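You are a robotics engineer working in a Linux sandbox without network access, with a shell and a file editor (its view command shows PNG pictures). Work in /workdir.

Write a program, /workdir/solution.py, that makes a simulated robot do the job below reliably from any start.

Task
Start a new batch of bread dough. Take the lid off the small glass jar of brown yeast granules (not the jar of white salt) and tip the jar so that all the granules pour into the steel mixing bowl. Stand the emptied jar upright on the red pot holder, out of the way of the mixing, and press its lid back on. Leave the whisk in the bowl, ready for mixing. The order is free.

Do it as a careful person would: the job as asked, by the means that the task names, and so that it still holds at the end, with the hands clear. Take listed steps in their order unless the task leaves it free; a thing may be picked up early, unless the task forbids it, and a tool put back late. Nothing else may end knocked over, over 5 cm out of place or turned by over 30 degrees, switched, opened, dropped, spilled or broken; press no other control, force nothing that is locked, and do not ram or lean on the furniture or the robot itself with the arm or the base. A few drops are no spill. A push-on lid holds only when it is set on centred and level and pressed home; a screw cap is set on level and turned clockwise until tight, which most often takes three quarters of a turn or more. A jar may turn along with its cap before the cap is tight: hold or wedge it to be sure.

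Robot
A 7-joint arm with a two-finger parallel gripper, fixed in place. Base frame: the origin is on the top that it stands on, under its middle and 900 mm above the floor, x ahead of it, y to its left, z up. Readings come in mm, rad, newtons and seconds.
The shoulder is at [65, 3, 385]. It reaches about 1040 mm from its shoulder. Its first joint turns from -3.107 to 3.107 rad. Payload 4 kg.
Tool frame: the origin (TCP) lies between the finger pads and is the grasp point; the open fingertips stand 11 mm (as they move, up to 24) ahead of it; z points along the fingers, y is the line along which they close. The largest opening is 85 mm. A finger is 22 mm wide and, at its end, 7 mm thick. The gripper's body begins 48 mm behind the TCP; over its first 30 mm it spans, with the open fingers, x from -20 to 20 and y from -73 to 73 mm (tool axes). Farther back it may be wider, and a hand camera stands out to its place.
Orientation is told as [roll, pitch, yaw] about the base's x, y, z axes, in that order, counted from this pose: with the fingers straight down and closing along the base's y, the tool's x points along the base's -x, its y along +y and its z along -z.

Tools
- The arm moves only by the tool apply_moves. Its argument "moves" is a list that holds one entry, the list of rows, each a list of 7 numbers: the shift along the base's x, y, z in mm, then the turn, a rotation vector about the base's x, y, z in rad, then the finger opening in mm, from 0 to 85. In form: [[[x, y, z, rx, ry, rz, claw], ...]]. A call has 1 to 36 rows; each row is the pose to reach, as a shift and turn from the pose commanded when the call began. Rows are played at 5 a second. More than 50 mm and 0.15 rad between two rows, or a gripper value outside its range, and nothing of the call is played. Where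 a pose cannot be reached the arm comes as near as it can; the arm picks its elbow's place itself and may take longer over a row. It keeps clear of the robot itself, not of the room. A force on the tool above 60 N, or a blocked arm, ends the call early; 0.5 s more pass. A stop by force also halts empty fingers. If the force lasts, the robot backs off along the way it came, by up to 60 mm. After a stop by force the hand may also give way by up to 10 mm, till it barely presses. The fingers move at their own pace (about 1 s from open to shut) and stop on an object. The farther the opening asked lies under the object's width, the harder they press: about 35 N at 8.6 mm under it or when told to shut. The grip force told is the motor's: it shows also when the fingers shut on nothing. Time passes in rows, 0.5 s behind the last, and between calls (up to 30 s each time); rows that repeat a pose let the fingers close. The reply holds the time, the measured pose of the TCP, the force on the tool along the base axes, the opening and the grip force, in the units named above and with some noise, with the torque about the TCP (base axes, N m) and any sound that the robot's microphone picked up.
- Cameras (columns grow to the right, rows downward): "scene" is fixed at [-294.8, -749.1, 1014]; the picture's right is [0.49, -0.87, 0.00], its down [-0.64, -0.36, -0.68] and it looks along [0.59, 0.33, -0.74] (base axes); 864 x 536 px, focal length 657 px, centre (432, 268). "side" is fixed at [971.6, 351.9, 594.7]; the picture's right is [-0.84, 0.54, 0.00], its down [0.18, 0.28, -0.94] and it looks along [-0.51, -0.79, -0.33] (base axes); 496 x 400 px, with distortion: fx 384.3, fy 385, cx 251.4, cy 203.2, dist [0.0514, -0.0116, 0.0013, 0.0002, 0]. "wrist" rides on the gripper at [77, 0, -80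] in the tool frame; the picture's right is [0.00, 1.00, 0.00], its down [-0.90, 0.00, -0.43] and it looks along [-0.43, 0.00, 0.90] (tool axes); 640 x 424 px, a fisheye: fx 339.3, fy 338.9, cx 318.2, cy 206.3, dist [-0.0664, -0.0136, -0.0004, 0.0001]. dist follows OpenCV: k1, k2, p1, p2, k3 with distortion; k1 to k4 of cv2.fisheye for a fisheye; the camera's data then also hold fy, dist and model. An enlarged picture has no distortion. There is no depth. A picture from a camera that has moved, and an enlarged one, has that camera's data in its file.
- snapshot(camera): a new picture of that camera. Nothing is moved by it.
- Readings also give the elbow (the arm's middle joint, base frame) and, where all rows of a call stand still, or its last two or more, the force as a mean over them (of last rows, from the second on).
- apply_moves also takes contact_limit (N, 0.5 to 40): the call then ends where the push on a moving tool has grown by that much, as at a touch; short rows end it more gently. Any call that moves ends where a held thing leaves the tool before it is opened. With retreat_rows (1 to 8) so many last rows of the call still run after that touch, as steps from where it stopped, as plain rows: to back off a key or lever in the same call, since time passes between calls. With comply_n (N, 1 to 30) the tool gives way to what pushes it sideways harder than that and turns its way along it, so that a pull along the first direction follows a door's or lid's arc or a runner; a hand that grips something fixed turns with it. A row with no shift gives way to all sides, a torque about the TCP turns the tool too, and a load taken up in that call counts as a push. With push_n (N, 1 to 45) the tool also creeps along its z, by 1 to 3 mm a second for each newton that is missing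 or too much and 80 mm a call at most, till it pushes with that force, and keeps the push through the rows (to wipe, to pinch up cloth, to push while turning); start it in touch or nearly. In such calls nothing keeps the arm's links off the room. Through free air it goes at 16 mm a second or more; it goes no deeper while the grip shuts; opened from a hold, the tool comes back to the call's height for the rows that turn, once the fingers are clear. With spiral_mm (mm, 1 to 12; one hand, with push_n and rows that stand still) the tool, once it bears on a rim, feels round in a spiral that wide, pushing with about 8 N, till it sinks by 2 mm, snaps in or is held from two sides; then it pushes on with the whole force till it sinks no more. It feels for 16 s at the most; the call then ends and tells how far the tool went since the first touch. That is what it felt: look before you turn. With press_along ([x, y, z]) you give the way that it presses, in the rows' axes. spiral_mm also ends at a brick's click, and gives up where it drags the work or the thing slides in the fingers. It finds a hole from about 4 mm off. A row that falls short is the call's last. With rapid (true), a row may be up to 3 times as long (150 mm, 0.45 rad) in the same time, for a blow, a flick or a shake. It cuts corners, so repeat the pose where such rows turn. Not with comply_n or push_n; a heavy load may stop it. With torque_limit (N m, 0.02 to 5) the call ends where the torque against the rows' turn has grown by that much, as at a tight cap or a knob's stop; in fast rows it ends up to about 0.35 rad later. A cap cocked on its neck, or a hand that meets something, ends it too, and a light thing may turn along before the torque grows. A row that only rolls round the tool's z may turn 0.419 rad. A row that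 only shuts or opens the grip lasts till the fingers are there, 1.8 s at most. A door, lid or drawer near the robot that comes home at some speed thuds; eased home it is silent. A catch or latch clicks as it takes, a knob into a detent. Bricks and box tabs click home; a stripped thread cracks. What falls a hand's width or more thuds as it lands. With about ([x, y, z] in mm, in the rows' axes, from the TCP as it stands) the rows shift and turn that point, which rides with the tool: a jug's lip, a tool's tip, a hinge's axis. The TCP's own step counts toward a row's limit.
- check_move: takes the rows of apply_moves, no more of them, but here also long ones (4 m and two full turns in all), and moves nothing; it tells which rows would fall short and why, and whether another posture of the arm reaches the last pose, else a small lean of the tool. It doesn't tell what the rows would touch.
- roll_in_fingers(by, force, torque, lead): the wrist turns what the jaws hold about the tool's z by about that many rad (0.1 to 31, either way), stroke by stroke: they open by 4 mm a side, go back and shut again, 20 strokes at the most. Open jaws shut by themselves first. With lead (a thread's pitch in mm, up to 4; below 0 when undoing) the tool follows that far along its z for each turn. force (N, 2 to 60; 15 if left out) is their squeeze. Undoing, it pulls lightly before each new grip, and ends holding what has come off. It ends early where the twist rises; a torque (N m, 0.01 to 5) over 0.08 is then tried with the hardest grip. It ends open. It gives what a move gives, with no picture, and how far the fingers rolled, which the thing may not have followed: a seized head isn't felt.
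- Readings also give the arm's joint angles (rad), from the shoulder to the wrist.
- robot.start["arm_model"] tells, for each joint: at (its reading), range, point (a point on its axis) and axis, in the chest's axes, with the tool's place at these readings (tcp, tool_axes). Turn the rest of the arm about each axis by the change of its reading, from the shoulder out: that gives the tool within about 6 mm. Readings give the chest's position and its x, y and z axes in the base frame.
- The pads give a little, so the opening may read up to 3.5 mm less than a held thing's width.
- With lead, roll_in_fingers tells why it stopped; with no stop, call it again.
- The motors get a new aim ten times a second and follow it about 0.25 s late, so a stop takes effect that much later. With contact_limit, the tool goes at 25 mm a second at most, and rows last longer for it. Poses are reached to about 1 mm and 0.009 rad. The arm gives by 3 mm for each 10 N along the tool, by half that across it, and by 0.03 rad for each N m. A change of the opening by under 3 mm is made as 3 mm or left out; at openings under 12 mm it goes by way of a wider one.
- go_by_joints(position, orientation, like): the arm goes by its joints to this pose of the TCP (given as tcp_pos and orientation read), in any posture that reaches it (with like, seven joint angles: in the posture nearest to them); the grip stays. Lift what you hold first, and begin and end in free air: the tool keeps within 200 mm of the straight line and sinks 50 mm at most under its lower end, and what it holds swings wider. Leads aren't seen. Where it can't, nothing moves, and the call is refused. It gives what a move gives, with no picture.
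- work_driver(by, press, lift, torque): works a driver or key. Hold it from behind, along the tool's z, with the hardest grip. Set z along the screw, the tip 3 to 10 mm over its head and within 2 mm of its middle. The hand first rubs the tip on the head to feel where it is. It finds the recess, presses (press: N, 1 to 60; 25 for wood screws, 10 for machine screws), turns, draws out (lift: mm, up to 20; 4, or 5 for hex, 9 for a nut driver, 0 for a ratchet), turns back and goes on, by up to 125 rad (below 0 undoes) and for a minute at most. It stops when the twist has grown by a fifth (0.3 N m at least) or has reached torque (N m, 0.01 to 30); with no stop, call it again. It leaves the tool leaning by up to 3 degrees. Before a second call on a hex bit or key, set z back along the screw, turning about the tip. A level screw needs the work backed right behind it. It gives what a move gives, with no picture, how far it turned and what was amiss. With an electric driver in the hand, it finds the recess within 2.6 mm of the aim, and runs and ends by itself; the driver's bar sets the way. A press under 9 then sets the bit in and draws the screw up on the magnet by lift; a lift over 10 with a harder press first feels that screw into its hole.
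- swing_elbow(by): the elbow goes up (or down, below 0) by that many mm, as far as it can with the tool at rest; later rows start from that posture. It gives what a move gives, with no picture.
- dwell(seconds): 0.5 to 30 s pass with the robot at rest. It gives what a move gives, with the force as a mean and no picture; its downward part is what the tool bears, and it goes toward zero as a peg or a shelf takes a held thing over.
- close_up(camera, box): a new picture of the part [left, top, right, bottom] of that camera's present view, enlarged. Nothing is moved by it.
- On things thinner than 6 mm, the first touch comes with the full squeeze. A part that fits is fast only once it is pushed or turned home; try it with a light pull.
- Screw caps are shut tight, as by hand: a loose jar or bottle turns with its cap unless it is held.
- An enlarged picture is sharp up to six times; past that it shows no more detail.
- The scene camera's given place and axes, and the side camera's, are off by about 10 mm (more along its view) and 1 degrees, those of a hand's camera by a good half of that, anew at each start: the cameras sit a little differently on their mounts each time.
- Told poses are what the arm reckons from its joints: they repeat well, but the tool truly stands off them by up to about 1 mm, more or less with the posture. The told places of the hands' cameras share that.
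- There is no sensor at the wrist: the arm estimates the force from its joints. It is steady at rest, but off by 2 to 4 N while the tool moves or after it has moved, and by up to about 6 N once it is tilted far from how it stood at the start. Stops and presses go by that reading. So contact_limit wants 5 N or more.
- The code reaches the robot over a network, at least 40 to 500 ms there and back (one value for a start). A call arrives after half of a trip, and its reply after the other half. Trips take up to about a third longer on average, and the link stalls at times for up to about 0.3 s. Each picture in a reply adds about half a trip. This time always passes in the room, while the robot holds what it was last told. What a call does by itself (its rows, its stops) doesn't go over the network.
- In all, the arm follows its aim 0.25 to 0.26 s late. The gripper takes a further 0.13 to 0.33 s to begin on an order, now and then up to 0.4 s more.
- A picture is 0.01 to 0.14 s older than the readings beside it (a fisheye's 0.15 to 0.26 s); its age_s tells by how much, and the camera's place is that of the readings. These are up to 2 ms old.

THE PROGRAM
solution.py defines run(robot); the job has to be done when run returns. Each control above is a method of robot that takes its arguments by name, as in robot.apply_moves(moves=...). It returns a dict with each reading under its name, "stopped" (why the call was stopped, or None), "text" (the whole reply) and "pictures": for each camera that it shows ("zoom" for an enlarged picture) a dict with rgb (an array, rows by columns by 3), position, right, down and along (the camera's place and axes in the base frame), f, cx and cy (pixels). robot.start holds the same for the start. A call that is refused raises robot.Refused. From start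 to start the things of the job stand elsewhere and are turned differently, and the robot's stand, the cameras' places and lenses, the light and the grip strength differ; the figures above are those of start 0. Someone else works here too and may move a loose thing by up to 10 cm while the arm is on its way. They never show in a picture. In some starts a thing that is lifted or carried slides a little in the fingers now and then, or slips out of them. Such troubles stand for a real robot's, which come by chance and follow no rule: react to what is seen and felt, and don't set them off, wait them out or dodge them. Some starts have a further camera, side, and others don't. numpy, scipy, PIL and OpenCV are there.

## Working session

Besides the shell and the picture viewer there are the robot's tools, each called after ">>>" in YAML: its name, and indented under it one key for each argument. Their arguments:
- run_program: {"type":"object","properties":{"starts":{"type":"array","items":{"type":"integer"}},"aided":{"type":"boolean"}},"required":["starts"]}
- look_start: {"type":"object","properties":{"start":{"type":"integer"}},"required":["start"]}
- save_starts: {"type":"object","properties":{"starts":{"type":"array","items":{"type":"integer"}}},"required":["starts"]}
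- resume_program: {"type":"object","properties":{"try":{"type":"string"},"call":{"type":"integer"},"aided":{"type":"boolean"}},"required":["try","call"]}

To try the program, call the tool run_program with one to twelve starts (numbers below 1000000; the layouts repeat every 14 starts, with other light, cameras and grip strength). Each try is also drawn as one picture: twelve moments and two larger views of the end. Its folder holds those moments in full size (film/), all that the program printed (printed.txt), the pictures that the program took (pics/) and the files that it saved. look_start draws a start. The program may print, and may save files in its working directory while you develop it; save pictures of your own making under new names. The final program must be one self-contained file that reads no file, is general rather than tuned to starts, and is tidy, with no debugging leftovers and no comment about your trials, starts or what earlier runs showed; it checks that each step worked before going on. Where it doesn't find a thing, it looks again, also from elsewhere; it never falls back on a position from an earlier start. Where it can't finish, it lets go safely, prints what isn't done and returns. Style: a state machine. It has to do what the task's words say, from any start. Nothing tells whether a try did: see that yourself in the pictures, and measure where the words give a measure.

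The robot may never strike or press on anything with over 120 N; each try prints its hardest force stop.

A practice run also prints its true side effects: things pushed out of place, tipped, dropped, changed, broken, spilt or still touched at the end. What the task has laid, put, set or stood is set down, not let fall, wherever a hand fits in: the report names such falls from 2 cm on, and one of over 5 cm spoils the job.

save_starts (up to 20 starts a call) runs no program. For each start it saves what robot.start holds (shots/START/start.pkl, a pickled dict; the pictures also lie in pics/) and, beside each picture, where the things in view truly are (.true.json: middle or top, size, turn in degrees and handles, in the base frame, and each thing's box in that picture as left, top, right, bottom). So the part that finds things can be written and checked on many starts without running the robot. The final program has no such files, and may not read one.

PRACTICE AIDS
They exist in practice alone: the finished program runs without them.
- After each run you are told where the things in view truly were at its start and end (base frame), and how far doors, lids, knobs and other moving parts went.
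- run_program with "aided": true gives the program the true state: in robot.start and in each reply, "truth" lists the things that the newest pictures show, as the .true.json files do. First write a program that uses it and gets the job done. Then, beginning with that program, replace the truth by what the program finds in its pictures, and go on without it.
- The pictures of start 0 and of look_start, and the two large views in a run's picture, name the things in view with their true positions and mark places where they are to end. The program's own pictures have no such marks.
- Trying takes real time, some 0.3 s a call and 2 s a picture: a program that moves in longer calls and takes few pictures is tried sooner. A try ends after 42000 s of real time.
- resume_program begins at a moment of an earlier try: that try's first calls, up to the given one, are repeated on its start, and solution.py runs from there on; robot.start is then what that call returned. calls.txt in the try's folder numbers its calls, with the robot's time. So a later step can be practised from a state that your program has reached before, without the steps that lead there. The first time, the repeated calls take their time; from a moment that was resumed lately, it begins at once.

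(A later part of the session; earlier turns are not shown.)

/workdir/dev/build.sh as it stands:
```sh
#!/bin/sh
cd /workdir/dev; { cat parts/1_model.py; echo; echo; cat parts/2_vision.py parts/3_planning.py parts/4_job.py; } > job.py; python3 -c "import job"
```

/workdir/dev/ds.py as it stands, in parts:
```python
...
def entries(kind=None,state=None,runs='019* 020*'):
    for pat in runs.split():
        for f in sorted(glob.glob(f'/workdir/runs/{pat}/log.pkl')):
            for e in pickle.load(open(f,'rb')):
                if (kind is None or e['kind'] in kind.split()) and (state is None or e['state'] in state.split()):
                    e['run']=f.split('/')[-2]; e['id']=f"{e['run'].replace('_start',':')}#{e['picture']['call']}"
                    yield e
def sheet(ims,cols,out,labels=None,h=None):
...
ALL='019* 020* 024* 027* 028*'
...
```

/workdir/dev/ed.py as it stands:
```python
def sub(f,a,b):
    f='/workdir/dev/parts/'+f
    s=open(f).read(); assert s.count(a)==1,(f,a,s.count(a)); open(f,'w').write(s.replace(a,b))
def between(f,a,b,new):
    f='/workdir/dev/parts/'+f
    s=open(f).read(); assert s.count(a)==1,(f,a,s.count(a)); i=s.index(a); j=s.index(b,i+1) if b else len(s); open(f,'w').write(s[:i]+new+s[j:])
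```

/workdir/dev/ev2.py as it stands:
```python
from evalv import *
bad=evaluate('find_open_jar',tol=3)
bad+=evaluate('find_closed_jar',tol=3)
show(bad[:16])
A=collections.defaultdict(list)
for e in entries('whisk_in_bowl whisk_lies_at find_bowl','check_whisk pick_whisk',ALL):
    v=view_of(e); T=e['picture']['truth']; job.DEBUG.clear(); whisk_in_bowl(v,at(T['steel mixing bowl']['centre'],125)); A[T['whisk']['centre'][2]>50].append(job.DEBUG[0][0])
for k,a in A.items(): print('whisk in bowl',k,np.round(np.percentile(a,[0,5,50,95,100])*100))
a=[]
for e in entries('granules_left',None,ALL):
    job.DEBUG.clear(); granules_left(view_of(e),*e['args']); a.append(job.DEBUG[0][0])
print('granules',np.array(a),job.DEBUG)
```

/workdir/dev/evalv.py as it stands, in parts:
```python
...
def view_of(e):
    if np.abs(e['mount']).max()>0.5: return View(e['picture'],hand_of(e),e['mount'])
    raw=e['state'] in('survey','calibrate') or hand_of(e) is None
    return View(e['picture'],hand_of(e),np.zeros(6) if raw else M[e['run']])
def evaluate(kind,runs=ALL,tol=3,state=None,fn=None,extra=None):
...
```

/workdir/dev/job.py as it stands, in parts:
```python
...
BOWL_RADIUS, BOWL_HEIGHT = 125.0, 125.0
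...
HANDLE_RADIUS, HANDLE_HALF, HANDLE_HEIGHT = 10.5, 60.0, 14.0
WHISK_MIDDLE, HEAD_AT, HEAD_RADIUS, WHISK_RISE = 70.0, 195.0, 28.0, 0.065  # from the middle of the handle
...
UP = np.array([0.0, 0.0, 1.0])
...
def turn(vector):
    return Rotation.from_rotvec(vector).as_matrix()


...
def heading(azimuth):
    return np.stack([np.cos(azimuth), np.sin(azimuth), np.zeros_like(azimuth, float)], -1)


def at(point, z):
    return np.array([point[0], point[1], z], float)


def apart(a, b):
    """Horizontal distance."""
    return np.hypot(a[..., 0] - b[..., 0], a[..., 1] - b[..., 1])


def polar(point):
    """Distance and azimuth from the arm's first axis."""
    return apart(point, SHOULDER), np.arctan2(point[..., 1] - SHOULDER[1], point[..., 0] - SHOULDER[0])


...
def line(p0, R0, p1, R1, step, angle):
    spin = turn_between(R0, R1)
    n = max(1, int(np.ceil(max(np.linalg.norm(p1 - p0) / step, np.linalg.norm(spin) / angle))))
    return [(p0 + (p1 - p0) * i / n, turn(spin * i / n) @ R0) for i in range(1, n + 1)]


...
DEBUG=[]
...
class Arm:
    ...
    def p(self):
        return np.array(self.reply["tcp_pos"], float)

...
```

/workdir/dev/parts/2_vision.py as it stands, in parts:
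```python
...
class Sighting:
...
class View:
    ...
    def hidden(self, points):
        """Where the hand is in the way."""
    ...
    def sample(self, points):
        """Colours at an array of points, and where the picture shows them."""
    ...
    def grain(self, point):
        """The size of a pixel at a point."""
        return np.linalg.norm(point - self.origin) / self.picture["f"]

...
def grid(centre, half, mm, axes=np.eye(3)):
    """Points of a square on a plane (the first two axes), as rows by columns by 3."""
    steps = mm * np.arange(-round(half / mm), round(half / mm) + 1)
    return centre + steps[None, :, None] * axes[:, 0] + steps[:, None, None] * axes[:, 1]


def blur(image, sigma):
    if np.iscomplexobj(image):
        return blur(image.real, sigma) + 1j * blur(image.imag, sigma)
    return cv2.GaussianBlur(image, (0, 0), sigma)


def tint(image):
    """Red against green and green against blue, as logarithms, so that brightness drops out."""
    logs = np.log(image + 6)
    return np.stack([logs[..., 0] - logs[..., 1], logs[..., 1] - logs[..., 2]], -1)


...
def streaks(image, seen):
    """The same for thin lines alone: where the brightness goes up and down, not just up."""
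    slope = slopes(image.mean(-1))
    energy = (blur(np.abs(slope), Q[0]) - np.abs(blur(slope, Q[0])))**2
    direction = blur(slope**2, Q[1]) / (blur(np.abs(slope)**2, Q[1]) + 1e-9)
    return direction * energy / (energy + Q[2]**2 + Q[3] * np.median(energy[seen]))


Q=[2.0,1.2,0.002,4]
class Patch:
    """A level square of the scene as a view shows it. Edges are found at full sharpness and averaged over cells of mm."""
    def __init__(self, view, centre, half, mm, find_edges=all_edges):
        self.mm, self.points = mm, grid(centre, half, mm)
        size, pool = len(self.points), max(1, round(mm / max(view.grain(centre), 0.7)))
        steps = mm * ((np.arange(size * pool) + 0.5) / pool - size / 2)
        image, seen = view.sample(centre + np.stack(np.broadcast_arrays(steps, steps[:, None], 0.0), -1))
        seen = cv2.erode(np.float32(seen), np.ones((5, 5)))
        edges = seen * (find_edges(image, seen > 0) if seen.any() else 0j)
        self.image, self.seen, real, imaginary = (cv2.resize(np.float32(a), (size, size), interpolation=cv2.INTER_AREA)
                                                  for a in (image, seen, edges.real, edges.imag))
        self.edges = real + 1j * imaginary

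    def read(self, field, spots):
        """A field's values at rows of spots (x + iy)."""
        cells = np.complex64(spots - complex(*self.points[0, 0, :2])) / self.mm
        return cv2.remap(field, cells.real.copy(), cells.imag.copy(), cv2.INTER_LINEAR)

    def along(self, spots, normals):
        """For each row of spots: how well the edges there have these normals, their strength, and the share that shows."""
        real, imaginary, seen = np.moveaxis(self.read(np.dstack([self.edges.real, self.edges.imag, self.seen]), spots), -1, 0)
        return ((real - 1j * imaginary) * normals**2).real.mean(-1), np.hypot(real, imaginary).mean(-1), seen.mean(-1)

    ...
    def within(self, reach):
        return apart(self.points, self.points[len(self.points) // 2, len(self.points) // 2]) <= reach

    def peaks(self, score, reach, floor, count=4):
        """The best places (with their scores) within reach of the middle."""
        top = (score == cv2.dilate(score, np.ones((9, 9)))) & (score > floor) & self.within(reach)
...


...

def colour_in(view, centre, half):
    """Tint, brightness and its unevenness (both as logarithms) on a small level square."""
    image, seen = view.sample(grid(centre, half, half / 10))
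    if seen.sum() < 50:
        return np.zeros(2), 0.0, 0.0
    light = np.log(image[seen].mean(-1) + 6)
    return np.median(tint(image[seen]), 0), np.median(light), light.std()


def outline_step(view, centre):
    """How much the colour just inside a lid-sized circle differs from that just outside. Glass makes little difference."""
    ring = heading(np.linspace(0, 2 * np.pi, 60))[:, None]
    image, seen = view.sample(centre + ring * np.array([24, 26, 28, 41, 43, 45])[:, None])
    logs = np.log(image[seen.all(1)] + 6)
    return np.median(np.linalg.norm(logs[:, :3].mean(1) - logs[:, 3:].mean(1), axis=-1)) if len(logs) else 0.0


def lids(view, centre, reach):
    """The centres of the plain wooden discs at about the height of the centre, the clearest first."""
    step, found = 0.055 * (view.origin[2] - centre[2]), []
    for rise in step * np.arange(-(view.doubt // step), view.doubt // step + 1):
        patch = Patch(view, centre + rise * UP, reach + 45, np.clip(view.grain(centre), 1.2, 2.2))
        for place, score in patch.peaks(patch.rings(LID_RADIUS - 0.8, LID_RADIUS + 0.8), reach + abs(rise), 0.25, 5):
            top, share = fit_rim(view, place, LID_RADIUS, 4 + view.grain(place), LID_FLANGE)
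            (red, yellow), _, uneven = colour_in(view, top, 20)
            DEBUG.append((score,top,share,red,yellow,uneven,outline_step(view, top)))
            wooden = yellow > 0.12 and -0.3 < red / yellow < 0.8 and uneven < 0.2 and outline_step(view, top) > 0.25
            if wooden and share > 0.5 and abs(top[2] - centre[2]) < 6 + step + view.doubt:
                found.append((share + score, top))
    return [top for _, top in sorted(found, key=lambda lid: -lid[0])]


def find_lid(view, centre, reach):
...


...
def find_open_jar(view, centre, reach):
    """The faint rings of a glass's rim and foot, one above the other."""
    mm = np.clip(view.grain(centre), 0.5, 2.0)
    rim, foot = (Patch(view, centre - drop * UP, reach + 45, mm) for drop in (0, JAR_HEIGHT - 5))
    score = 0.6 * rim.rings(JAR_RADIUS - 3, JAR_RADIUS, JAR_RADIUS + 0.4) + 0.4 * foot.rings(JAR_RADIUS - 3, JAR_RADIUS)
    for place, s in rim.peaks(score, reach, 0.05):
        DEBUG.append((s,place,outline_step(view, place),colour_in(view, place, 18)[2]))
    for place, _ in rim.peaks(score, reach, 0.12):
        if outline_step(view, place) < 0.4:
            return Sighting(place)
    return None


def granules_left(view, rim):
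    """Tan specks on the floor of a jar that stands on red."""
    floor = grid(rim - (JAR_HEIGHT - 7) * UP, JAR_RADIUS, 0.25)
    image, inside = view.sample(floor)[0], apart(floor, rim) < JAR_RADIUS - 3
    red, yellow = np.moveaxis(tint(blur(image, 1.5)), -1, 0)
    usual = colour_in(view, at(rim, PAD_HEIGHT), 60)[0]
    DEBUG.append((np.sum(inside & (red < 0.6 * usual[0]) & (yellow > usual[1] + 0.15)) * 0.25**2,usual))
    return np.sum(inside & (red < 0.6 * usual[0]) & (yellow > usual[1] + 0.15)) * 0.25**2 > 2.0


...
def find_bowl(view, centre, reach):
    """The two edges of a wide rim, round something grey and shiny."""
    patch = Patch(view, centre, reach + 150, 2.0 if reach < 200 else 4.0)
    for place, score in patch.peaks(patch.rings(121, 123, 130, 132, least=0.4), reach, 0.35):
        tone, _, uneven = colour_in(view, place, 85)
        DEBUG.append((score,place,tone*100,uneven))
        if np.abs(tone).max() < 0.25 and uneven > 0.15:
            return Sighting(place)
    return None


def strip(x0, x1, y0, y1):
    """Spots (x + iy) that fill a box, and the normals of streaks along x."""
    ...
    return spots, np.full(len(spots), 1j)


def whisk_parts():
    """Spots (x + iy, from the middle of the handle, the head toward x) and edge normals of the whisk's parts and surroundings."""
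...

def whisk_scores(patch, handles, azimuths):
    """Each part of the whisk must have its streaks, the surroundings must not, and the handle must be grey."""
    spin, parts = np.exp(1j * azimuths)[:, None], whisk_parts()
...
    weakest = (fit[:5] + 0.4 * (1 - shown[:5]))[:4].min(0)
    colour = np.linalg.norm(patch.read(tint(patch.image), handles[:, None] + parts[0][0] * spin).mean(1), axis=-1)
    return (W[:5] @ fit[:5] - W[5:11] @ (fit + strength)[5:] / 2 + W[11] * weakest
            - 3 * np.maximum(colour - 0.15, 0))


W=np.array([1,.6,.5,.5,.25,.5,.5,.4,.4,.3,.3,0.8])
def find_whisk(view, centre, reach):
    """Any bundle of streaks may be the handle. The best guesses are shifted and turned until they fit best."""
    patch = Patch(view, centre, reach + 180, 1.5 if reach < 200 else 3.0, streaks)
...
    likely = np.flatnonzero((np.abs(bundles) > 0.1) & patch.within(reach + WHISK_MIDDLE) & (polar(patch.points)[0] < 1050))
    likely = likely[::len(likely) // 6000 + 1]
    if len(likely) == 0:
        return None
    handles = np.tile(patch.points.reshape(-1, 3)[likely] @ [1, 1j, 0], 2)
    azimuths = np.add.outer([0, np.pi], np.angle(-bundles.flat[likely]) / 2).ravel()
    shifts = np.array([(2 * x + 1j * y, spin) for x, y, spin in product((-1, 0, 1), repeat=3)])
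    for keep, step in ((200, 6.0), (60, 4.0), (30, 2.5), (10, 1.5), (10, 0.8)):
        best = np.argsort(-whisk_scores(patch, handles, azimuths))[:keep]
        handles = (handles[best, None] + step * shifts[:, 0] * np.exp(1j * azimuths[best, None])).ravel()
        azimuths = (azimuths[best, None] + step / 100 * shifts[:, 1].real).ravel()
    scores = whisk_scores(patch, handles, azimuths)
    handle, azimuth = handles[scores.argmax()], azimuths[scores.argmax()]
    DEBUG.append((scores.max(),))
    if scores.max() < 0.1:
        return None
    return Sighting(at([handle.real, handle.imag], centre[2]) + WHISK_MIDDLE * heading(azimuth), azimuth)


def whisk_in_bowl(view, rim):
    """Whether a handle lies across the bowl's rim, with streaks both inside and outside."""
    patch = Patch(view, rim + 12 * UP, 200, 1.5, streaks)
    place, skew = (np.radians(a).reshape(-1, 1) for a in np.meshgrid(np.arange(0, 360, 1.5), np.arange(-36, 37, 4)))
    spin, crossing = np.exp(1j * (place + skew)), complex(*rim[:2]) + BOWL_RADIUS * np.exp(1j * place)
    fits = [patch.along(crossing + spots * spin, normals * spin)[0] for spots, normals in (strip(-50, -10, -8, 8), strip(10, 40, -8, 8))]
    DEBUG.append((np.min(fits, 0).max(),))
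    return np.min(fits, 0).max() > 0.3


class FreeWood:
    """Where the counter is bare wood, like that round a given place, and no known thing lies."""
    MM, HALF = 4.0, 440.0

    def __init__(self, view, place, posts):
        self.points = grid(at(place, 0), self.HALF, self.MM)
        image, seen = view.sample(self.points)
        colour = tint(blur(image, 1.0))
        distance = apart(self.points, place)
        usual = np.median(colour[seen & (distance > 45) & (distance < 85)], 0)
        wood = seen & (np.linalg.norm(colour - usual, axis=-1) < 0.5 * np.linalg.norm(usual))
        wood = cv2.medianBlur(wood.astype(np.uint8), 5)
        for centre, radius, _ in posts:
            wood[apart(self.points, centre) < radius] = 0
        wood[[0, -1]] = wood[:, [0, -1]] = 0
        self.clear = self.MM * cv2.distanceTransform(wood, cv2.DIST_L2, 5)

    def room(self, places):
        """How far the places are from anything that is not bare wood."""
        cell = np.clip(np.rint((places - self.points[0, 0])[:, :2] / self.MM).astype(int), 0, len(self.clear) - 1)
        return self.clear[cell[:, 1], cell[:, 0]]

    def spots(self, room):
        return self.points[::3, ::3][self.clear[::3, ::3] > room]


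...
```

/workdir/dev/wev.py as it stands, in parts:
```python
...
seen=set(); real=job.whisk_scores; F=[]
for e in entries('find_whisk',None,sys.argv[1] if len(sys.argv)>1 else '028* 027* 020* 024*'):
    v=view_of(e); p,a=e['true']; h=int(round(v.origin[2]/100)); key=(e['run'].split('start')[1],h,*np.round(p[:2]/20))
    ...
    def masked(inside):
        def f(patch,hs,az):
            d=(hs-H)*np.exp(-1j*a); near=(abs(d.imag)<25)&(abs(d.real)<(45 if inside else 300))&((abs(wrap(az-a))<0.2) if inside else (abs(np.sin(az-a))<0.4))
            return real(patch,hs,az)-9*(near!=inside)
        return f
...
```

```bash
cd /workdir/dev && cat > ev3.py <<'EOF'
from evalv import *
def feat(view,centre):
    ring = heading(np.linspace(0, 2 * np.pi, 60))[:, None]
    image, seen = view.sample(centre + ring * np.array([18, 23, 28, 42, 45, 48])[:, None])
    im=image[seen.all(1)]; i=im[:,:3].mean(1); o=im[:,3:].mean(1)
    im,s=view.sample(grid(centre,20,1.0)); L=np.log(im.mean(-1)+6)
    return np.median(((i[:,1]-i[:,2])-(o[:,1]-o[:,2]))/i[:,1])*100, colour_in(view,centre,20)[2]*100,(L-blur(L,3))[s].std()*100
S=collections.defaultdict(list)
for e in entries('find_lid find_closed_jar find_open_jar',None,'024* 027* 028*'):
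    v=view_of(e); T=e['picture']['truth']
    if e['true'] is None or abs(e['true'][0][2]-e['centre'][2])>4 and e['state']!='set_lid': continue
    if e['kind']=='find_open_jar':
        if abs(T['dried yeast jar']['centre'][2]-37)>1 and abs(T['dried yeast jar']['centre'][2]-48)>2: continue
        job.DEBUG.clear(); find_open_jar(v,e['centre'],e['reach']); d=[x for x in job.DEBUG if apart(x[1],e['true'][0])<6]
        f=[x[0] for x in job.DEBUG if apart(x[1],e['true'][0])>12]
        S[(e['kind'],e['state'],round((v.origin[2]-e['centre'][2])/100))].append((*feat(v,e['true'][0]),100*d[0][0] if d else 0,100*max(f,default=0)))
        if not d or d[0][0]<0.3: print(e['id'],d[:1])
    else:
        r=find_lid(v,e['centre'],e['reach'])
        if r is None: print('miss',e['id']); continue
        S[(e['kind'],e['state'],round((v.origin[2]-e['centre'][2])/100))].append(feat(v,r.place))
for k,a in sorted(S.items()): print(k,len(a),*np.percentile(a,[0,50,100],axis=0).T.round())
ims=[];L=[]
for e in entries('whisk_in_bowl whisk_lies_at','check_whisk',ALL):
    v=view_of(e); T=e['picture']['truth']; job.DEBUG.clear(); p=at(T['steel mixing bowl']['centre'],125); whisk_in_bowl(v,p)
    if T['whisk']['centre'][2]>50 and job.DEBUG[0][0]<0.4:
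        from vis_edges import hsv
        P=Patch(v,p+12*UP,200,1.5,streaks); ims+=[P.image*(0.5+0.5*P.seen[...,None]),hsv(P.edges)]; L+=[e['id'],f'{job.DEBUG[0][0]:.2f}']
sheet(ims,6,'/tmp/v/a.png',L)
EOF
python3 ev3.py
```

```text
('find_closed_jar', 'calibrate', 2) 39 [17. 20. 23.] [2. 2. 3.] [1. 1. 2.]
('find_closed_jar', 'inspect_jar', 3) 1 [19. 19. 19.] [3. 3. 3.] [2. 2. 2.]
('find_closed_jar', 'open_jar', 1) 21 [18. 19. 21.] [ 4.  7. 12.] [2. 2. 3.]
('find_closed_jar', 'open_jar', 2) 27 [18. 21. 23.] [2. 2. 7.] [1. 2. 2.]
('find_closed_jar', 'survey', 5) 23 [18. 22. 23.] [1. 2. 4.] [1. 1. 1.]
('find_lid', 'calibrate', 2) 97 [18. 21. 22.] [2. 2. 3.] [2. 2. 2.]
('find_lid', 'calibrate', 4) 39 [18. 21. 22.] [2. 2. 3.] [2. 2. 2.]
('find_lid', 'fetch_lid', 1) 13 [20. 22. 25.] [5. 7. 9.] [2. 2. 3.]
('find_lid', 'fetch_lid', 2) 8 [20. 22. 24.] [ 2.  2. 12.] [1. 2. 3.]
('find_lid', 'fetch_lid', 3) 10 [22. 25. 27.] [2. 2. 3.] [1. 2. 2.]
('find_lid', 'inspect_lid', 2) 14 [31. 37. 40.] [2. 3. 4.] [1. 2. 2.]
('find_lid', 'set_lid', 1) 14 [33. 36. 39.] [ 3.  7. 16.] [2. 2. 3.]
('find_open_jar', 'check_jar', 2) 14 [-1.  0.  4.] [4. 5. 8.] [2. 3. 3.] [44. 58. 72.] [16. 21. 27.]
('find_open_jar', 'grip_jar', 1) 25 [-2.  1.  4.] [19. 23. 27.] [12. 16. 19.] [30. 36. 42.] [12. 15. 25.]
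('find_open_jar', 'grip_jar', 2) 25 [-4. -0.  5.] [19. 22. 26.] [14. 18. 23.] [34. 40. 44.] [21. 26. 33.]
('find_open_jar', 'set_lid', 2) 28 [-1.  1.  4.] [6. 8. 9.] [3. 4. 6.] [40. 55. 65.] [ 0.  8. 35.]
```

View /tmp/v/a.png

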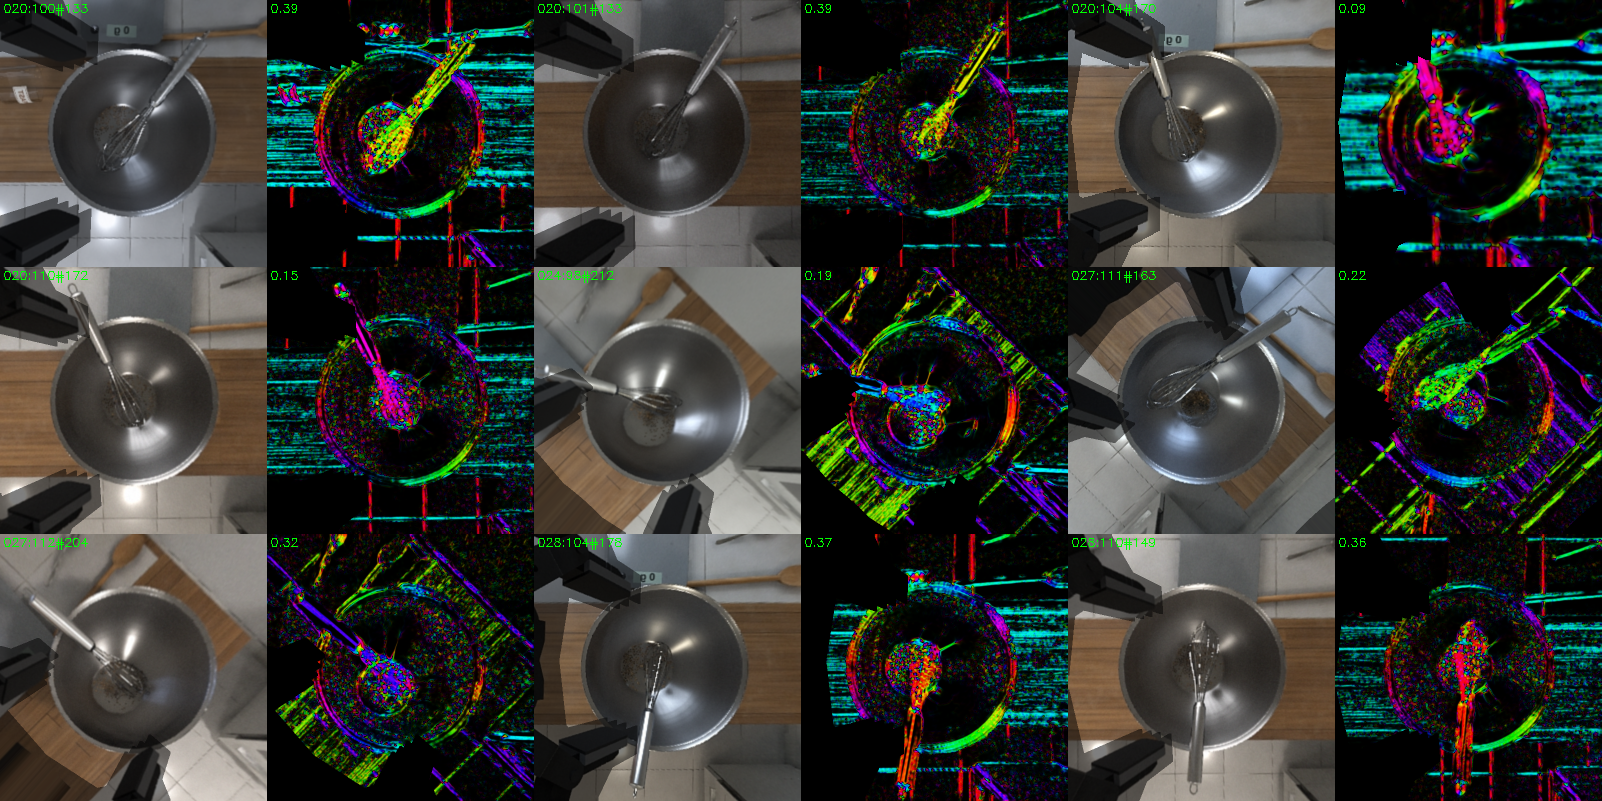

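```bash
cd /workdir/dev && cat > /tmp/e1.py <<'EOF'
from ed import *
between('2_vision.py','def outline_step(','def lids(','''def plain_wood(view, centre):
    """Whether a lid-sized disc is even in colour, and yellower than what lies round it. A glass is not."""
    ring = heading(np.linspace(0, 2 * np.pi, 60))[:, None]
    image, seen = view.sample(centre + ring * np.array([18, 23, 28, 42, 45, 48])[:, None])
    if seen.all(1).sum() < 10:
        return False
    inner, outer = image[seen.all(1), :3].mean(1), image[seen.all(1), 3:].mean(1)
    (red, yellow), uneven = colour_in(view, centre, 20)
    return np.median((inner - outer) @ [0, 1, -1] / (inner[:, 1] + 1)) > 0.1 and uneven < 0.2 and abs(red) < 0.9 * yellow


''')
between('2_vision.py','            (red, yellow), _, uneven','                found.append((share','''            DEBUG.append((score,top,share))
            if share > 0.5 and abs(top[2] - centre[2]) < 6 + step + view.doubt and plain_wood(view, top):
''')
between('2_vision.py','def colour_in','def plain_wood','''def colour_in(view, centre, half):
    """The tint of a small level square, and the unevenness of its brightness."""
    image, seen = view.sample(grid(centre, half, half / 10))
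    if seen.sum() < 50:
        return np.zeros(2), 0.0
    return np.median(tint(image[seen]), 0), np.log(image[seen].mean(-1) + 6).std()


''')
sub('2_vision.py','tone, _, uneven','tone, uneven')
between('2_vision.py','    for place, s in rim.peaks','def granules_left','''    for place, s in rim.peaks(score, reach, 0.05):
        DEBUG.append((s,place))
    return next((Sighting(place) for place, _ in rim.peaks(score, reach, 0.28) if not plain_wood(view, place)), None)


''')
sub('2_vision.py','max(view.grain(centre), 0.7)','max(view.grain(centre), 1.0)')
sub('2_vision.py','Patch(view, rim + 12 * UP, 200, 1.5, streaks)','Patch(view, rim + 12 * UP, 160, 2.0, streaks)')
sub('2_vision.py','(strip(-50, -10, -8, 8), strip(10, 40, -8, 8))','(strip(-100, -55, -6, 6), strip(-50, -5, -9, 9))')
sub('2_vision.py','with streaks both inside and outside','and leads down into the bowl')
sub('2_vision.py','1.5 if reach < 200 else 3.0, streaks','2.0 if reach < 200 else 3.0, streaks')
EOF
PYTHONPATH=. python3 /tmp/e1.py; sh build.sh; sed -i "s/evaluate('find_open_jar',tol=3)/evaluate('find_open_jar',runs='024* 027* 028*',tol=4)/" ev2.py; python3 ev2.py;python3 wev.py | sort | paste - - 
```

```text
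('check_jar', 130.0, 200) n 13 miss 0 xy [1.4 2.2 2.6] z [1. 1. 2.] az [0. 0. 0.] t 0.4 score [43.6 52.1 58.1]
('check_jar', 130.0, 250) n 1 miss 0 xy [1.8 1.8 1.8] z [2. 2. 2.] az [0. 0. 0.] t 0.3 score [53.4 53.4 53.4]
('grip_jar', 130.0, 150) n 27 miss 2 xy [2.2 3.6 4.3] z [0. 0. 0.] az [0. 0. 0.] t 0.6 score [13.3 31.  36.4]
('grip_jar', 130.0, 200) n 32 miss 3 xy [ 1.9 64.1 64.9] z [-4.  0.  0.] az [0. 0. 0.] t 0.4 score [16.5 33.3 39.7]
('grip_jar', 130.0, 250) n 2 miss 0 xy [1.4 1.6 1.7] z [0. 0. 0.] az [0. 0. 0.] t 0.3 score [34.2 34.8 36.8]
('set_lid', 130.0, 200) n 13 miss 0 xy [1.4 2.1 2.1] z [1. 1. 2.] az [0. 0. 0.] t 0.4 score [40.  47.  53.3]
('set_lid', 130.0, 250) n 1 miss 0 xy [2. 2. 2.] z [2. 2. 2.] az [0. 0. 0.] t 0.3 score [55. 55. 55.]
('set_lid', 8.0, 200) n 13 miss 0 xy [1.8 2.5 2.7] z [1. 1. 2.] az [0. 0. 0.] t 0.1 score [49.6 50.4 54.4]
('set_lid', 8.0, 250) n 1 miss 0 xy [2.1 2.1 2.1] z [2. 2. 2.] az [0. 0. 0.] t 0.0 score [61.8 61.8 61.8]
  BAD 027:111#101 grip_jar [664.1 761.5  74. ] [685. 700.  78.] [ 33.1 664.1 761.5  74. ]
  BAD 027:111#103 grip_jar [661.4 758.6  74. ] [685. 700.  78.] [ 38.2 661.4 758.6  74. ]
  BAD 027:111#109 grip_jar [662.1 759.8  74. ] [685. 700.  78.] [ 37.5 662.1 759.8  74. ]
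  BAD 027:111#115 grip_jar [661.5 759.6  74. ] [685. 700.  78.] [ 37.4 661.5 759.6  74. ]
  BAD 027:111#121 grip_jar [662.8 760.5  74. ] [685. 700.  78.] [ 35.7 662.8 760.5  74. ]
  BAD 027:111#127 grip_jar [663.5 759.1  74. ] [685. 700.  78.] [ 36.2 663.5 759.1  74. ]
  BAD 027:99#62 grip_jar None [722.  78.  72.] [ 27.2 580.1  -0.3  74. ]
  BAD 027:99#64 grip_jar None [722.  78.  72.] [ 16.5 719.4  82.6  74. ]
  BAD 027:99#69 grip_jar None [722.  78.  72.] [ 13.3 710.   80.5  74. ]
  BAD 027:99#78 grip_jar None [730.  79.  72.] [ 20.  724.6  71.5  74. ]
  BAD 027:99#83 grip_jar None [730.  79.  72.] [ 13.7 712.5  67.   74. ]
  BAD 028:105#46 grip_jar [740.8  -2.   74. ] [738.   1.  74.] [ 41.9 740.8  -2.   74. ]
  BAD 028:99#53 grip_jar [696.5   2.5  74. ] [699.  -1.  74.] [ 34.2 696.5   2.5  74. ]
('calibrate', 130.0, 200) n 52 miss 0 xy [ 5.7  9.9 15.6] z [-19.8  -4.8   1.5] az [0. 0. 0.] t 0.6 score [39.8 43.5 52.6]
('inspect_jar', 130.0, 250) n 2 miss 1 xy [1.2 1.2 1.2] z [-2.3 -2.3 -2.3] az [0. 0. 0.] t 0.1 score [28.8 34.7 58.3]
('open_jar', 130.0, 100) n 5 miss 0 xy [1.3 1.5 1.5] z [-0.3 -0.2  0.2] az [0. 0. 0.] t 0.1 score [82.8 83.1 84. ]
('open_jar', 130.0, 150) n 19 miss 0 xy [1.4 2.5 3.2] z [-0.9  0.3  1.2] az [0. 0. 0.] t 0.1 score [73.8 74.4 79.6]
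('open_jar', 130.0, 200) n 37 miss 0 xy [1.1 2.2 2.5] z [-2.2 -0.7  0.4] az [0. 0. 0.] t 0.1 score [86.1 87.1 89. ]
('survey', 750.0, 500) n 36 miss 0 xy [ 7.5  9.2 12.9] z [-17.3 -12.6   2.6] az [0. 0. 0.] t 1.8 score [87.5 92.1 93.9]
  BAD 020:111#56 inspect_jar [328.1 353.3  82.7] None [ 28.8 328.1 353.3  82.7  52.5]
  BAD 024:102#71 open_jar [701.9  -2.6  91.2] [700.   0.  90.] [ 73.8 701.9  -2.6  91.2 100. ]
whisk in bowl False [ 1.  1.  3. 16. 22.]
whisk in bowl True [23. 29. 55. 76. 79.]
granules [0. 0. 0. 0. 0. 0. 0. 0. 0. 0. 0. 0. 0. 0. 0. 0. 0. 0. 0. 0. 0. 0. 0. 0.] [(np.float64(0.0), array([1.2, 0. ], dtype=float32))]
1 024:105#148 1.99 f0.76 [11.7 -4.1] 2.7 	1 024:98#194 1.93 f0.91 [ 9.7 -3.5] 1.6 
1 027:104#165 1.57 f1.07 [23.5 -3.6] 2.1 	1 027:112#185 1.64 f0.69 [-5.9  1.3] -0.3 
1 028:104#159 1.83 f0.79 [8.7 3.3] -1.1 	1 028:105#163 1.93 f0.77 [ 9.8 -4.9] 3.0 
1 028:110#130 2.04 f1.08 [ 5.8 -0.5] -0.2 	2 024:102#164 1.36 f0.76 [4.1 0.2] 1.8 
2 024:109#165 1.25 f0.90 [-6.  -1.7] 1.7 	2 024:98#165 1.14 f1.36 [-19.2   2.1] -1.4 <<<
2 027:107#132 1.27 f0.80 [-7.1 -1.2] 0.5 	2 027:108#140 1.35 f0.74 [ 4. -0.] 0.0 
2 027:112#154 0.98 f1.18 [3.6 0.4] 0.4 <<<	2 028:100#130 1.75 f0.93 [-8.3 -0.1] 0.3 
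2 028:104#128 1.50 f0.91 [-4.  -3.6] 1.7 	2 028:105#132 1.60 f1.01 [-10.1   0.6] 1.1 
2 028:111#149 1.10 f0.85 [-4.   5.5] -0.3 	2 028:99#134 1.40 f0.96 [-4.  -2.6] 0.9 
3 020:98#68 1.52 f1.15 [ 3.9 -0.4] 1.9 	3 020:98#91 1.94 f0.92 [-7.2  0.3] 1.4 
3 024:102#159 2.42 f1.11 [6.  1.3] 0.4 	3 024:98#189 2.05 f0.95 [-3.2 -0.3] 1.7 
3 028:100#125 2.61 f1.21 [-2.4  0. ] 0.0 	4 020:100#110 2.51 f1.22 [-6.  0.] 0.3 
4 020:101#108 2.25 f0.89 [-0.   0.8] -0.5 	4 020:103#109 2.26 f1.10 [-0.1  3.5] -0.4 
4 020:104#130 1.57 f0.60 [-6.7  0.2] 2.0 	4 020:104#145 1.87 f0.60 [ 4.  -3.8] 4.6 
4 020:105#130 2.03 f0.66 [3.6 5.9] -2.2 	4 020:106#108 2.58 f1.26 [1. 0.] 0.2 
4 020:108#132 1.77 f0.55 [-20.6  -3.1] 0.1 	4 020:110#127 1.88 f1.14 [-7.6  3. ] 2.2 
4 020:110#148 2.03 f0.57 [-7.2  4.4] 2.9 	4 024:105#143 2.07 f0.67 [6.1 6. ] -2.1 
4 024:109#160 2.55 f1.04 [ 6.  -2.7] 0.8 	4 027:104#158 1.47 f0.69 [5.  0.2] 1.1 
4 027:107#127 2.40 f0.84 [-5.  -0.5] -0.4 	4 027:108#135 2.32 f0.99 [-1.9 -1.5] 1.5 
4 027:112#149 1.23 f0.90 [10.1  1.2] 1.3 	4 027:112#178 2.34 f0.41 [-6.9  0.8] -0.9 
4 028:104#123 2.45 f0.93 [ 0. -0.] -0.0 	4 028:104#152 1.85 f0.80 [1.7 3. ] 0.5 
4 028:105#127 2.46 f1.17 [3.9 2.1] -0.5 	4 028:105#156 2.13 f0.66 [ 3.4 -0.4] 0.1 
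4 028:110#125 1.98 f1.20 [-7.7  3. ] 0.3 	4 028:111#144 2.40 f1.05 [-8.7 -0.4] 0.4 
4 028:99#129 2.50 f1.01 [ 0. -2.] 0.4 	6 020:101#4 1.54 f1.03 [-20.1  -2.7] 0.1 
6 020:103#4 1.33 f1.17 [ 9.3 12.1] -0.2 	6 020:106#4 1.14 f1.51 [-1.4 -3.3] -1.0 <<<
6 020:98#4 1.57 f1.20 [-3.1  3.7] 0.3 	6 024:102#4 1.81 f1.17 [-14.7   9.7] 2.2 
6 024:109#4 1.54 f1.27 [-25.1   3.3] 2.1 	6 027:107#4 1.06 f1.33 [-4.  -9.2] 2.0 <<<
6 027:108#4 1.93 f1.85 [-26.6 -21. ] 2.3 <<<	6 027:112#4 1.36 f1.11 [-6.7 14.7] -0.2 
6 028:100#4 1.73 f1.52 [ -8.7 -11.3] 0.0 	6 028:104#4 2.21 f1.13 [-22.1  -2.2] 3.3 
6 028:105#4 1.86 f1.32 [-9.7 -2.8] 1.4 	6 028:110#4 1.62 f1.24 [-16.9  -9.7] 1.6 
6 028:111#4 1.61 f1.44 [ 9.7 -8.9] 1.9 	6 028:99#4 1.68 f1.08 [-1.9 -6.1] 1.5 
```

```bash
cd /workdir/dev && cat > wprof.py <<'EOF'
from evalv import *
seen=set(); ims=[];L=[]
for e in entries('find_whisk',None,'028* 027* 020* 024*'):
    v=view_of(e); p,a=e['true']; h=int(round(v.origin[2]/100)); key=(e['run'].split('start')[1],h,*np.round(p[:2]/20))
    if key in seen or h==6: continue
    seen.add(key)
    G=grid(at(p-70*heading(a),14),50,0.5,turn(a*UP)).swapaxes(0,1)[:,40:161]
    im,s=v.sample(G); prof=np.log(im+10).mean(0).mean(-1)
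    T=np.full((120,242,3),255,np.uint8)
    for x in (39,81): cv2.line(T,(2*x,0),(2*x,120),(0,200,0))
    cv2.polylines(T,[np.int32(np.c_[2*np.arange(121),60-45*(prof-np.median(prof))])],0,(0,0,0))
    ims.append(T);L.append(e['id']+f' {h}')
sheet(ims,8,'/tmp/v/a.png',L)
EOF
python3 wprof.py
```

```text
(no output)
```

View /tmp/v/a.png

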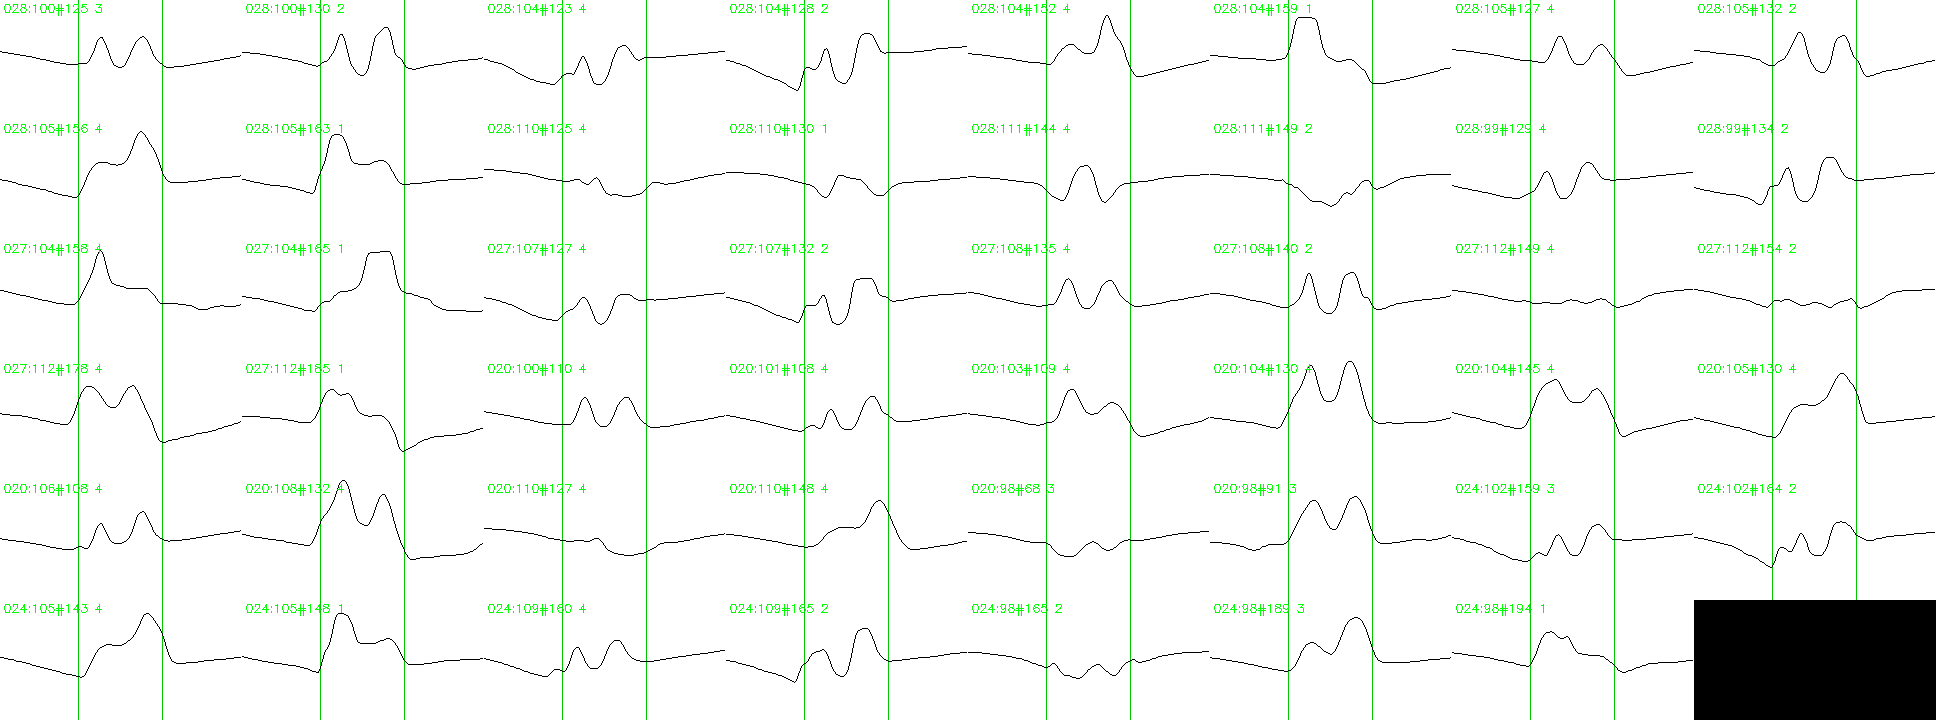

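```bash
cd /workdir/dev && cat > /tmp/e1.py <<'EOF'
from ed import *
between('2_vision.py','def whisk_scores','def whisk_in_bowl','''def whisk_scores(patch, handles, azimuths):
    """Each part of the whisk must have its streaks, the surroundings must not, and the handle must be grey.

    Less is asked of a whisk whose head is hidden. Returns the scores and what is asked of them.
    """
    spin, parts = np.exp(1j * azimuths)[:, None], whisk_parts()
    fit, strength, shown = np.swapaxes([patch.along(handles[:, None] + spots * spin, normals * spin) for spots, normals in parts], 0, 1)
    weakest = (fit + 0.4 * (1 - shown))[:4].min(0)
    colour = np.linalg.norm(patch.read(tint(patch.image), handles[:, None] + parts[0][0] * spin).mean(1), axis=-1)
    scores = ([1.0, 0.6, 0.5, 0.5, 0.25] @ fit[:5] - [0.25, 0.25, 0.2, 0.2, 0.15, 0.15] @ (fit + strength)[5:]
              + 0.8 * weakest - 3 * np.maximum(colour - 0.15, 0))
    return scores, 0.8 + 0.4 * shown[2:4].mean(0)


def handle_offset(view, handle, azimuth):
    """How far to the left of a guess the handle lies: across it the brightness bends sharply, beside it it does not."""
    image, _ = view.sample(grid(at(handle, HANDLE_HEIGHT), 40, 0.5, turn(azimuth * UP)))
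    profile = blur(np.log(image.mean(-1) + 10), 1.5).mean(1)
    bends = np.sqrt(np.abs(np.gradient(np.gradient(profile))))
    shifts = np.arange(-16, 17)
    return 0.5 * shifts[np.argmax([bends @ np.clip(27 - np.abs(np.arange(-80, 81) - shift), 0, 6) for shift in shifts])]


def find_whisk(view, centre, reach):
    """Any bundle of streaks may be the handle. The best guesses are shifted and turned until they fit best."""
    patch = Patch(view, centre, reach + 180, 2.0 if reach < 200 else 3.0, streaks)
    bundles = blur(patch.edges, 9 / patch.mm)
    likely = np.flatnonzero((np.abs(bundles) > 0.1) & patch.within(reach + WHISK_MIDDLE) & (polar(patch.points)[0] < 960))
    likely = likely[::len(likely) // 6000 + 1]
    handles = np.tile(patch.points.reshape(-1, 3)[likely] @ [1, 1j, 0], 2)
    azimuths = np.add.outer([0, np.pi], np.angle(-bundles.flat[likely]) / 2).ravel()
    near = np.abs(handles + WHISK_MIDDLE * np.exp(1j * azimuths) - complex(*centre[:2])) < reach
    if not near.any():
        return None
    handles, azimuths = handles[near], azimuths[near]
    forward, left, spin = np.array(list(product((-1, 0, 1), repeat=3))).T
    for keep, step in ((200, 6.0), (60, 4.0), (30, 2.5), (10, 1.5), (10, 0.8)):
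        best = np.argsort(-whisk_scores(patch, handles, azimuths)[0])[:keep, None]
        handles = (handles[best] + step * (2 * forward + 1j * left) * np.exp(1j * azimuths[best])).ravel()
        azimuths = (azimuths[best] + step / 100 * spin).ravel()
    scores, asked = whisk_scores(patch, handles, azimuths)
    best = scores.argmax()
    DEBUG.append((scores[best],asked[best]))
    if scores[best] < asked[best]:
        return None
    handle, azimuth = at([handles[best].real, handles[best].imag], centre[2]), azimuths[best]
    offset = handle_offset(view, handle, azimuth)
    handle, azimuth = handle + offset * heading(azimuth + np.pi / 2), azimuth - offset / HEAD_AT
    return Sighting(handle + WHISK_MIDDLE * heading(azimuth), azimuth)


''')
sub('2_vision.py','share > 0.5 and','share > 0.58 and')
sub('2_vision.py',"np.abs(slope), Q[0]) - np.abs(blur(slope, Q[0])","np.abs(slope), 2.0) - np.abs(blur(slope, 2.0)")
sub('2_vision.py',"blur(slope**2, Q[1]) / (blur(np.abs(slope)**2, Q[1])","blur(slope**2, 1.2) / (blur(np.abs(slope)**2, 1.2)")
sub('2_vision.py',"Q[2]**2 + Q[3] *","0.002**2 + 4 *")
sub('2_vision.py',"Q=[2.0,1.2,0.002,4]\n","")
between('2_vision.py','def whisk_in_bowl','class FreeWood','''def whisk_in_bowl(view, rim):
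    """Whether a handle with two straight edges leads from the bowl's rim to a bundle of wires in it."""
    outlines, wires = (Patch(view, rim + 5 * UP, 160, 2.0, find_edges) for find_edges in (all_edges, streaks))
    place, skew = (np.radians(a).reshape(-1, 1) for a in np.meshgrid(np.arange(0, 360, 1.0), np.arange(-36, 37, 3)))
    spin, crossing = np.exp(1j * (place + skew)), complex(*rim[:2]) + BOWL_RADIUS * np.exp(1j * place)
    parts = [(outlines, strip(-50, -8, 5, 11)), (outlines, strip(-50, -8, -11, -5)), (wires, strip(-125, -70, -6, 6))]
    fits = [patch.along(crossing + spots * spin, normals * spin)[0] for patch, (spots, normals) in parts]
    DEBUG.append((np.min(fits, 0).max(),))
    return np.min(fits, 0).max() > 0.3


''')
EOF
PYTHONPATH=. python3 /tmp/e1.py; sh build.sh
sed -i "s/return real(patch,hs,az)-9\*(near!=inside)/s,k=real(patch,hs,az); return s-9*(near!=inside),k*0/" wev.py
python3 ev2.py | grep whisk;python3 wev.py | sort | paste - - ; python3 -c "
from evalv import *
bad=evaluate('find_lid',tol=3.5)"
```

```text
whisk in bowl False [ 3.  5.  7. 11. 17.]
whisk in bowl True [40. 44. 57. 74. 80.]
1 024:105#148 1.99 f0.81 [11.6 -2.1] 2.1 	1 024:98#194 1.93 f0.91 [ 9.6 -1. ] 0.8 
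1 027:104#165 1.57 f0.65 [23.3  0.4] 0.9 	1 027:112#185 1.64 f0.69 [-5.9 -1.2] 0.4 
1 028:104#159 1.83 f0.78 [ 8.7 -1.2] 0.2 	1 028:105#163 1.93 f0.67 [ 9.7 -3.4] 2.6 
1 028:110#130 2.05 f1.10 [6.2 2.2] -1.1 	2 024:102#164 1.36 f0.51 [ 4.1 -0.3] 1.9 
2 024:109#165 1.25 f0.74 [-6.  -2.2] 1.9 	2 024:98#165 1.14 f1.14 [-19.2   1.1] -1.1 <<<
2 027:107#132 1.27 f0.57 [-7.1 -1.7] 0.6 	2 027:108#140 1.35 f0.40 [4. 1.] -0.3 
2 027:112#154 0.98 f0.95 [3.6 0.4] 0.4 <<<	2 028:100#130 1.75 f0.64 [-8.3  0.9] 0.0 
2 028:104#128 1.50 f0.91 [-4.  -2.1] 1.3 	2 028:105#132 1.60 f1.01 [-10.1   2.1] 0.7 
2 028:111#149 1.10 f0.72 [-4.1  2.5] 0.6 	2 028:99#134 1.40 f0.65 [-3.9 -3.1] 1.1 
3 020:98#68 1.52 f0.83 [ 3.9 -0.4] 1.9 	3 020:98#91 1.94 f0.67 [-7.2  0.8] 1.3 
3 024:102#159 2.42 f0.83 [ 6.  -0.7] 1.0 	3 024:98#189 2.05 f0.95 [-3.3  1.2] 1.3 
3 028:100#125 2.61 f1.02 [-2.4  1. ] -0.3 	4 020:100#110 2.51 f0.99 [-6.   1.5] -0.1 
4 020:101#108 2.25 f0.79 [-0.  -0.2] -0.2 	4 020:103#109 2.26 f0.94 [-0.1  2.5] -0.2 
4 020:104#130 1.57 f0.61 [-6.7 -1.3] 2.4 	4 020:104#145 1.87 f0.51 [3.6 0.2] 3.4 
4 020:105#130 2.03 f0.45 [3.4 1.9] -1.0 	4 020:106#108 2.58 f1.00 [1. 0.] 0.2 
4 020:108#132 1.77 f0.45 [-20.6  -1.6] -0.3 	4 020:110#127 1.88 f0.79 [-7.6  2.5] 2.4 
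4 020:110#148 2.03 f0.54 [-7.2  3.9] 3.0 	4 024:105#143 2.07 f0.47 [6. 2.] -0.9 
4 024:109#160 2.55 f0.92 [ 6.  -3.7] 1.1 	4 027:104#158 1.47 f0.60 [ 5.1 -0.8] 1.4 
4 027:107#127 2.40 f0.84 [-5.  -2.5] 0.2 	4 027:108#135 2.32 f0.83 [-2.  1.] 0.8 
4 027:112#149 1.23 f0.60 [10.1  1.2] 1.3 	4 027:112#178 2.34 f0.25 [-6.9 -1.2] -0.3 
4 028:104#123 2.45 f0.83 [-0.  -2.5] 0.7 	4 028:104#152 1.85 f0.64 [1.7 1.5] 1.0 
4 028:105#127 2.45 f0.98 [4.  3.5] -0.9 	4 028:105#156 2.13 f0.48 [3.4 0.1] -0.1 
4 028:110#125 1.98 f0.80 [-7.4  2.5] 0.5 	4 028:111#144 2.40 f0.85 [-8.7 -2.4] 1.0 
4 028:99#129 2.50 f0.75 [ 0.  -2.5] 0.6 	6 020:101#4 1.54 f1.03 [-20.3  -1.7] 0.1 
6 020:103#4 1.33 f1.16 [ 9.7 11.4] -0.0 	6 020:106#4 1.14 f1.51 [-1.3 -0.8] -1.7 <<<
6 020:98#4 1.58 f0.91 [-3.2  2. ] 0.9 	6 024:102#4 1.82 f1.26 [-14.9  12.6] 1.3 
6 024:109#4 1.54 f1.27 [-25.1   3.9] 1.9 	6 027:107#4 1.06 f1.33 [-3.8 -9.6] 2.1 <<<
6 027:108#4 1.94 f1.86 [-26.  -16.6] 0.9 <<<	6 027:112#4 1.36 f1.09 [-6.8 12.5] 0.5 
6 028:100#4 1.73 f1.41 [-8.3 -8.2] -1.0 	6 028:104#4 2.21 f1.08 [-21.2  -0.4] 2.7 
6 028:105#4 1.86 f1.17 [-10.    2.2] -0.1 	6 028:110#4 1.62 f1.24 [-17.   -7.7] 1.0 
6 028:111#4 1.61 f1.44 [ 9.5 -8.5] 1.7 	6 028:99#4 1.69 f1.08 [-1.4 -4.2] 0.9 
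('calibrate', 18.0, 200) n 136 miss 0 xy [ 5.5  9.8 11.2] z [-18.5  -7.8   3.6] az [0. 0. 0.] t 0.2 score [39.6 43.1 62.8]
('calibrate', 18.0, 400) n 52 miss 0 xy [ 5.7  9.1 11.9] z [-18.5  -5.2   2.5] az [0. 0. 0.] t 0.1 score [66.3 72.  81.7]
('fetch_lid', 130.0, 150) n 15 miss 0 xy [1.6 2.8 2.9] z [-0.1  0.3  1.4] az [0. 0. 0.] t 0.0 score [89.5 90.4 92.1]
('fetch_lid', 130.0, 250) n 26 miss 0 xy [1.5 2.7 3.1] z [-0.7  0.4  1.5] az [0. 0. 0.] t 0.1 score [93.2 94.  94.9]
('inspect_jar', 170.0, 300) n 1 miss 0 xy [0. 0. 0.] z [0. 0. 0.] az [0. 0. 0.] t 0.1 score [32.4 32.4 32.4]
('inspect_lid', 130.0, 200) n 25 miss 0 xy [1.3 1.7 2. ] z [-0.1  1.2  2.8] az [0. 0. 0.] t 0.1 score [43.  96.  96.7]
('set_lid', 12.0, 100) n 11 miss 1 xy [1.3 1.9 2.4] z [-0.3  0.3  1.2] az [0. 0. 0.] t 0.0 score [56.4 61.5 65.4]
('set_lid', 12.0, 150) n 13 miss 0 xy [0.9 1.7 2.3] z [-1.   0.2  1.1] az [0. 0. 0.] t 0.0 score [42.9 47.  68.5]
  BAD 020:103#87 set_lid None [354.  92. 182.] [ 64.8 353.6  91.8 182.3  98.8]
```

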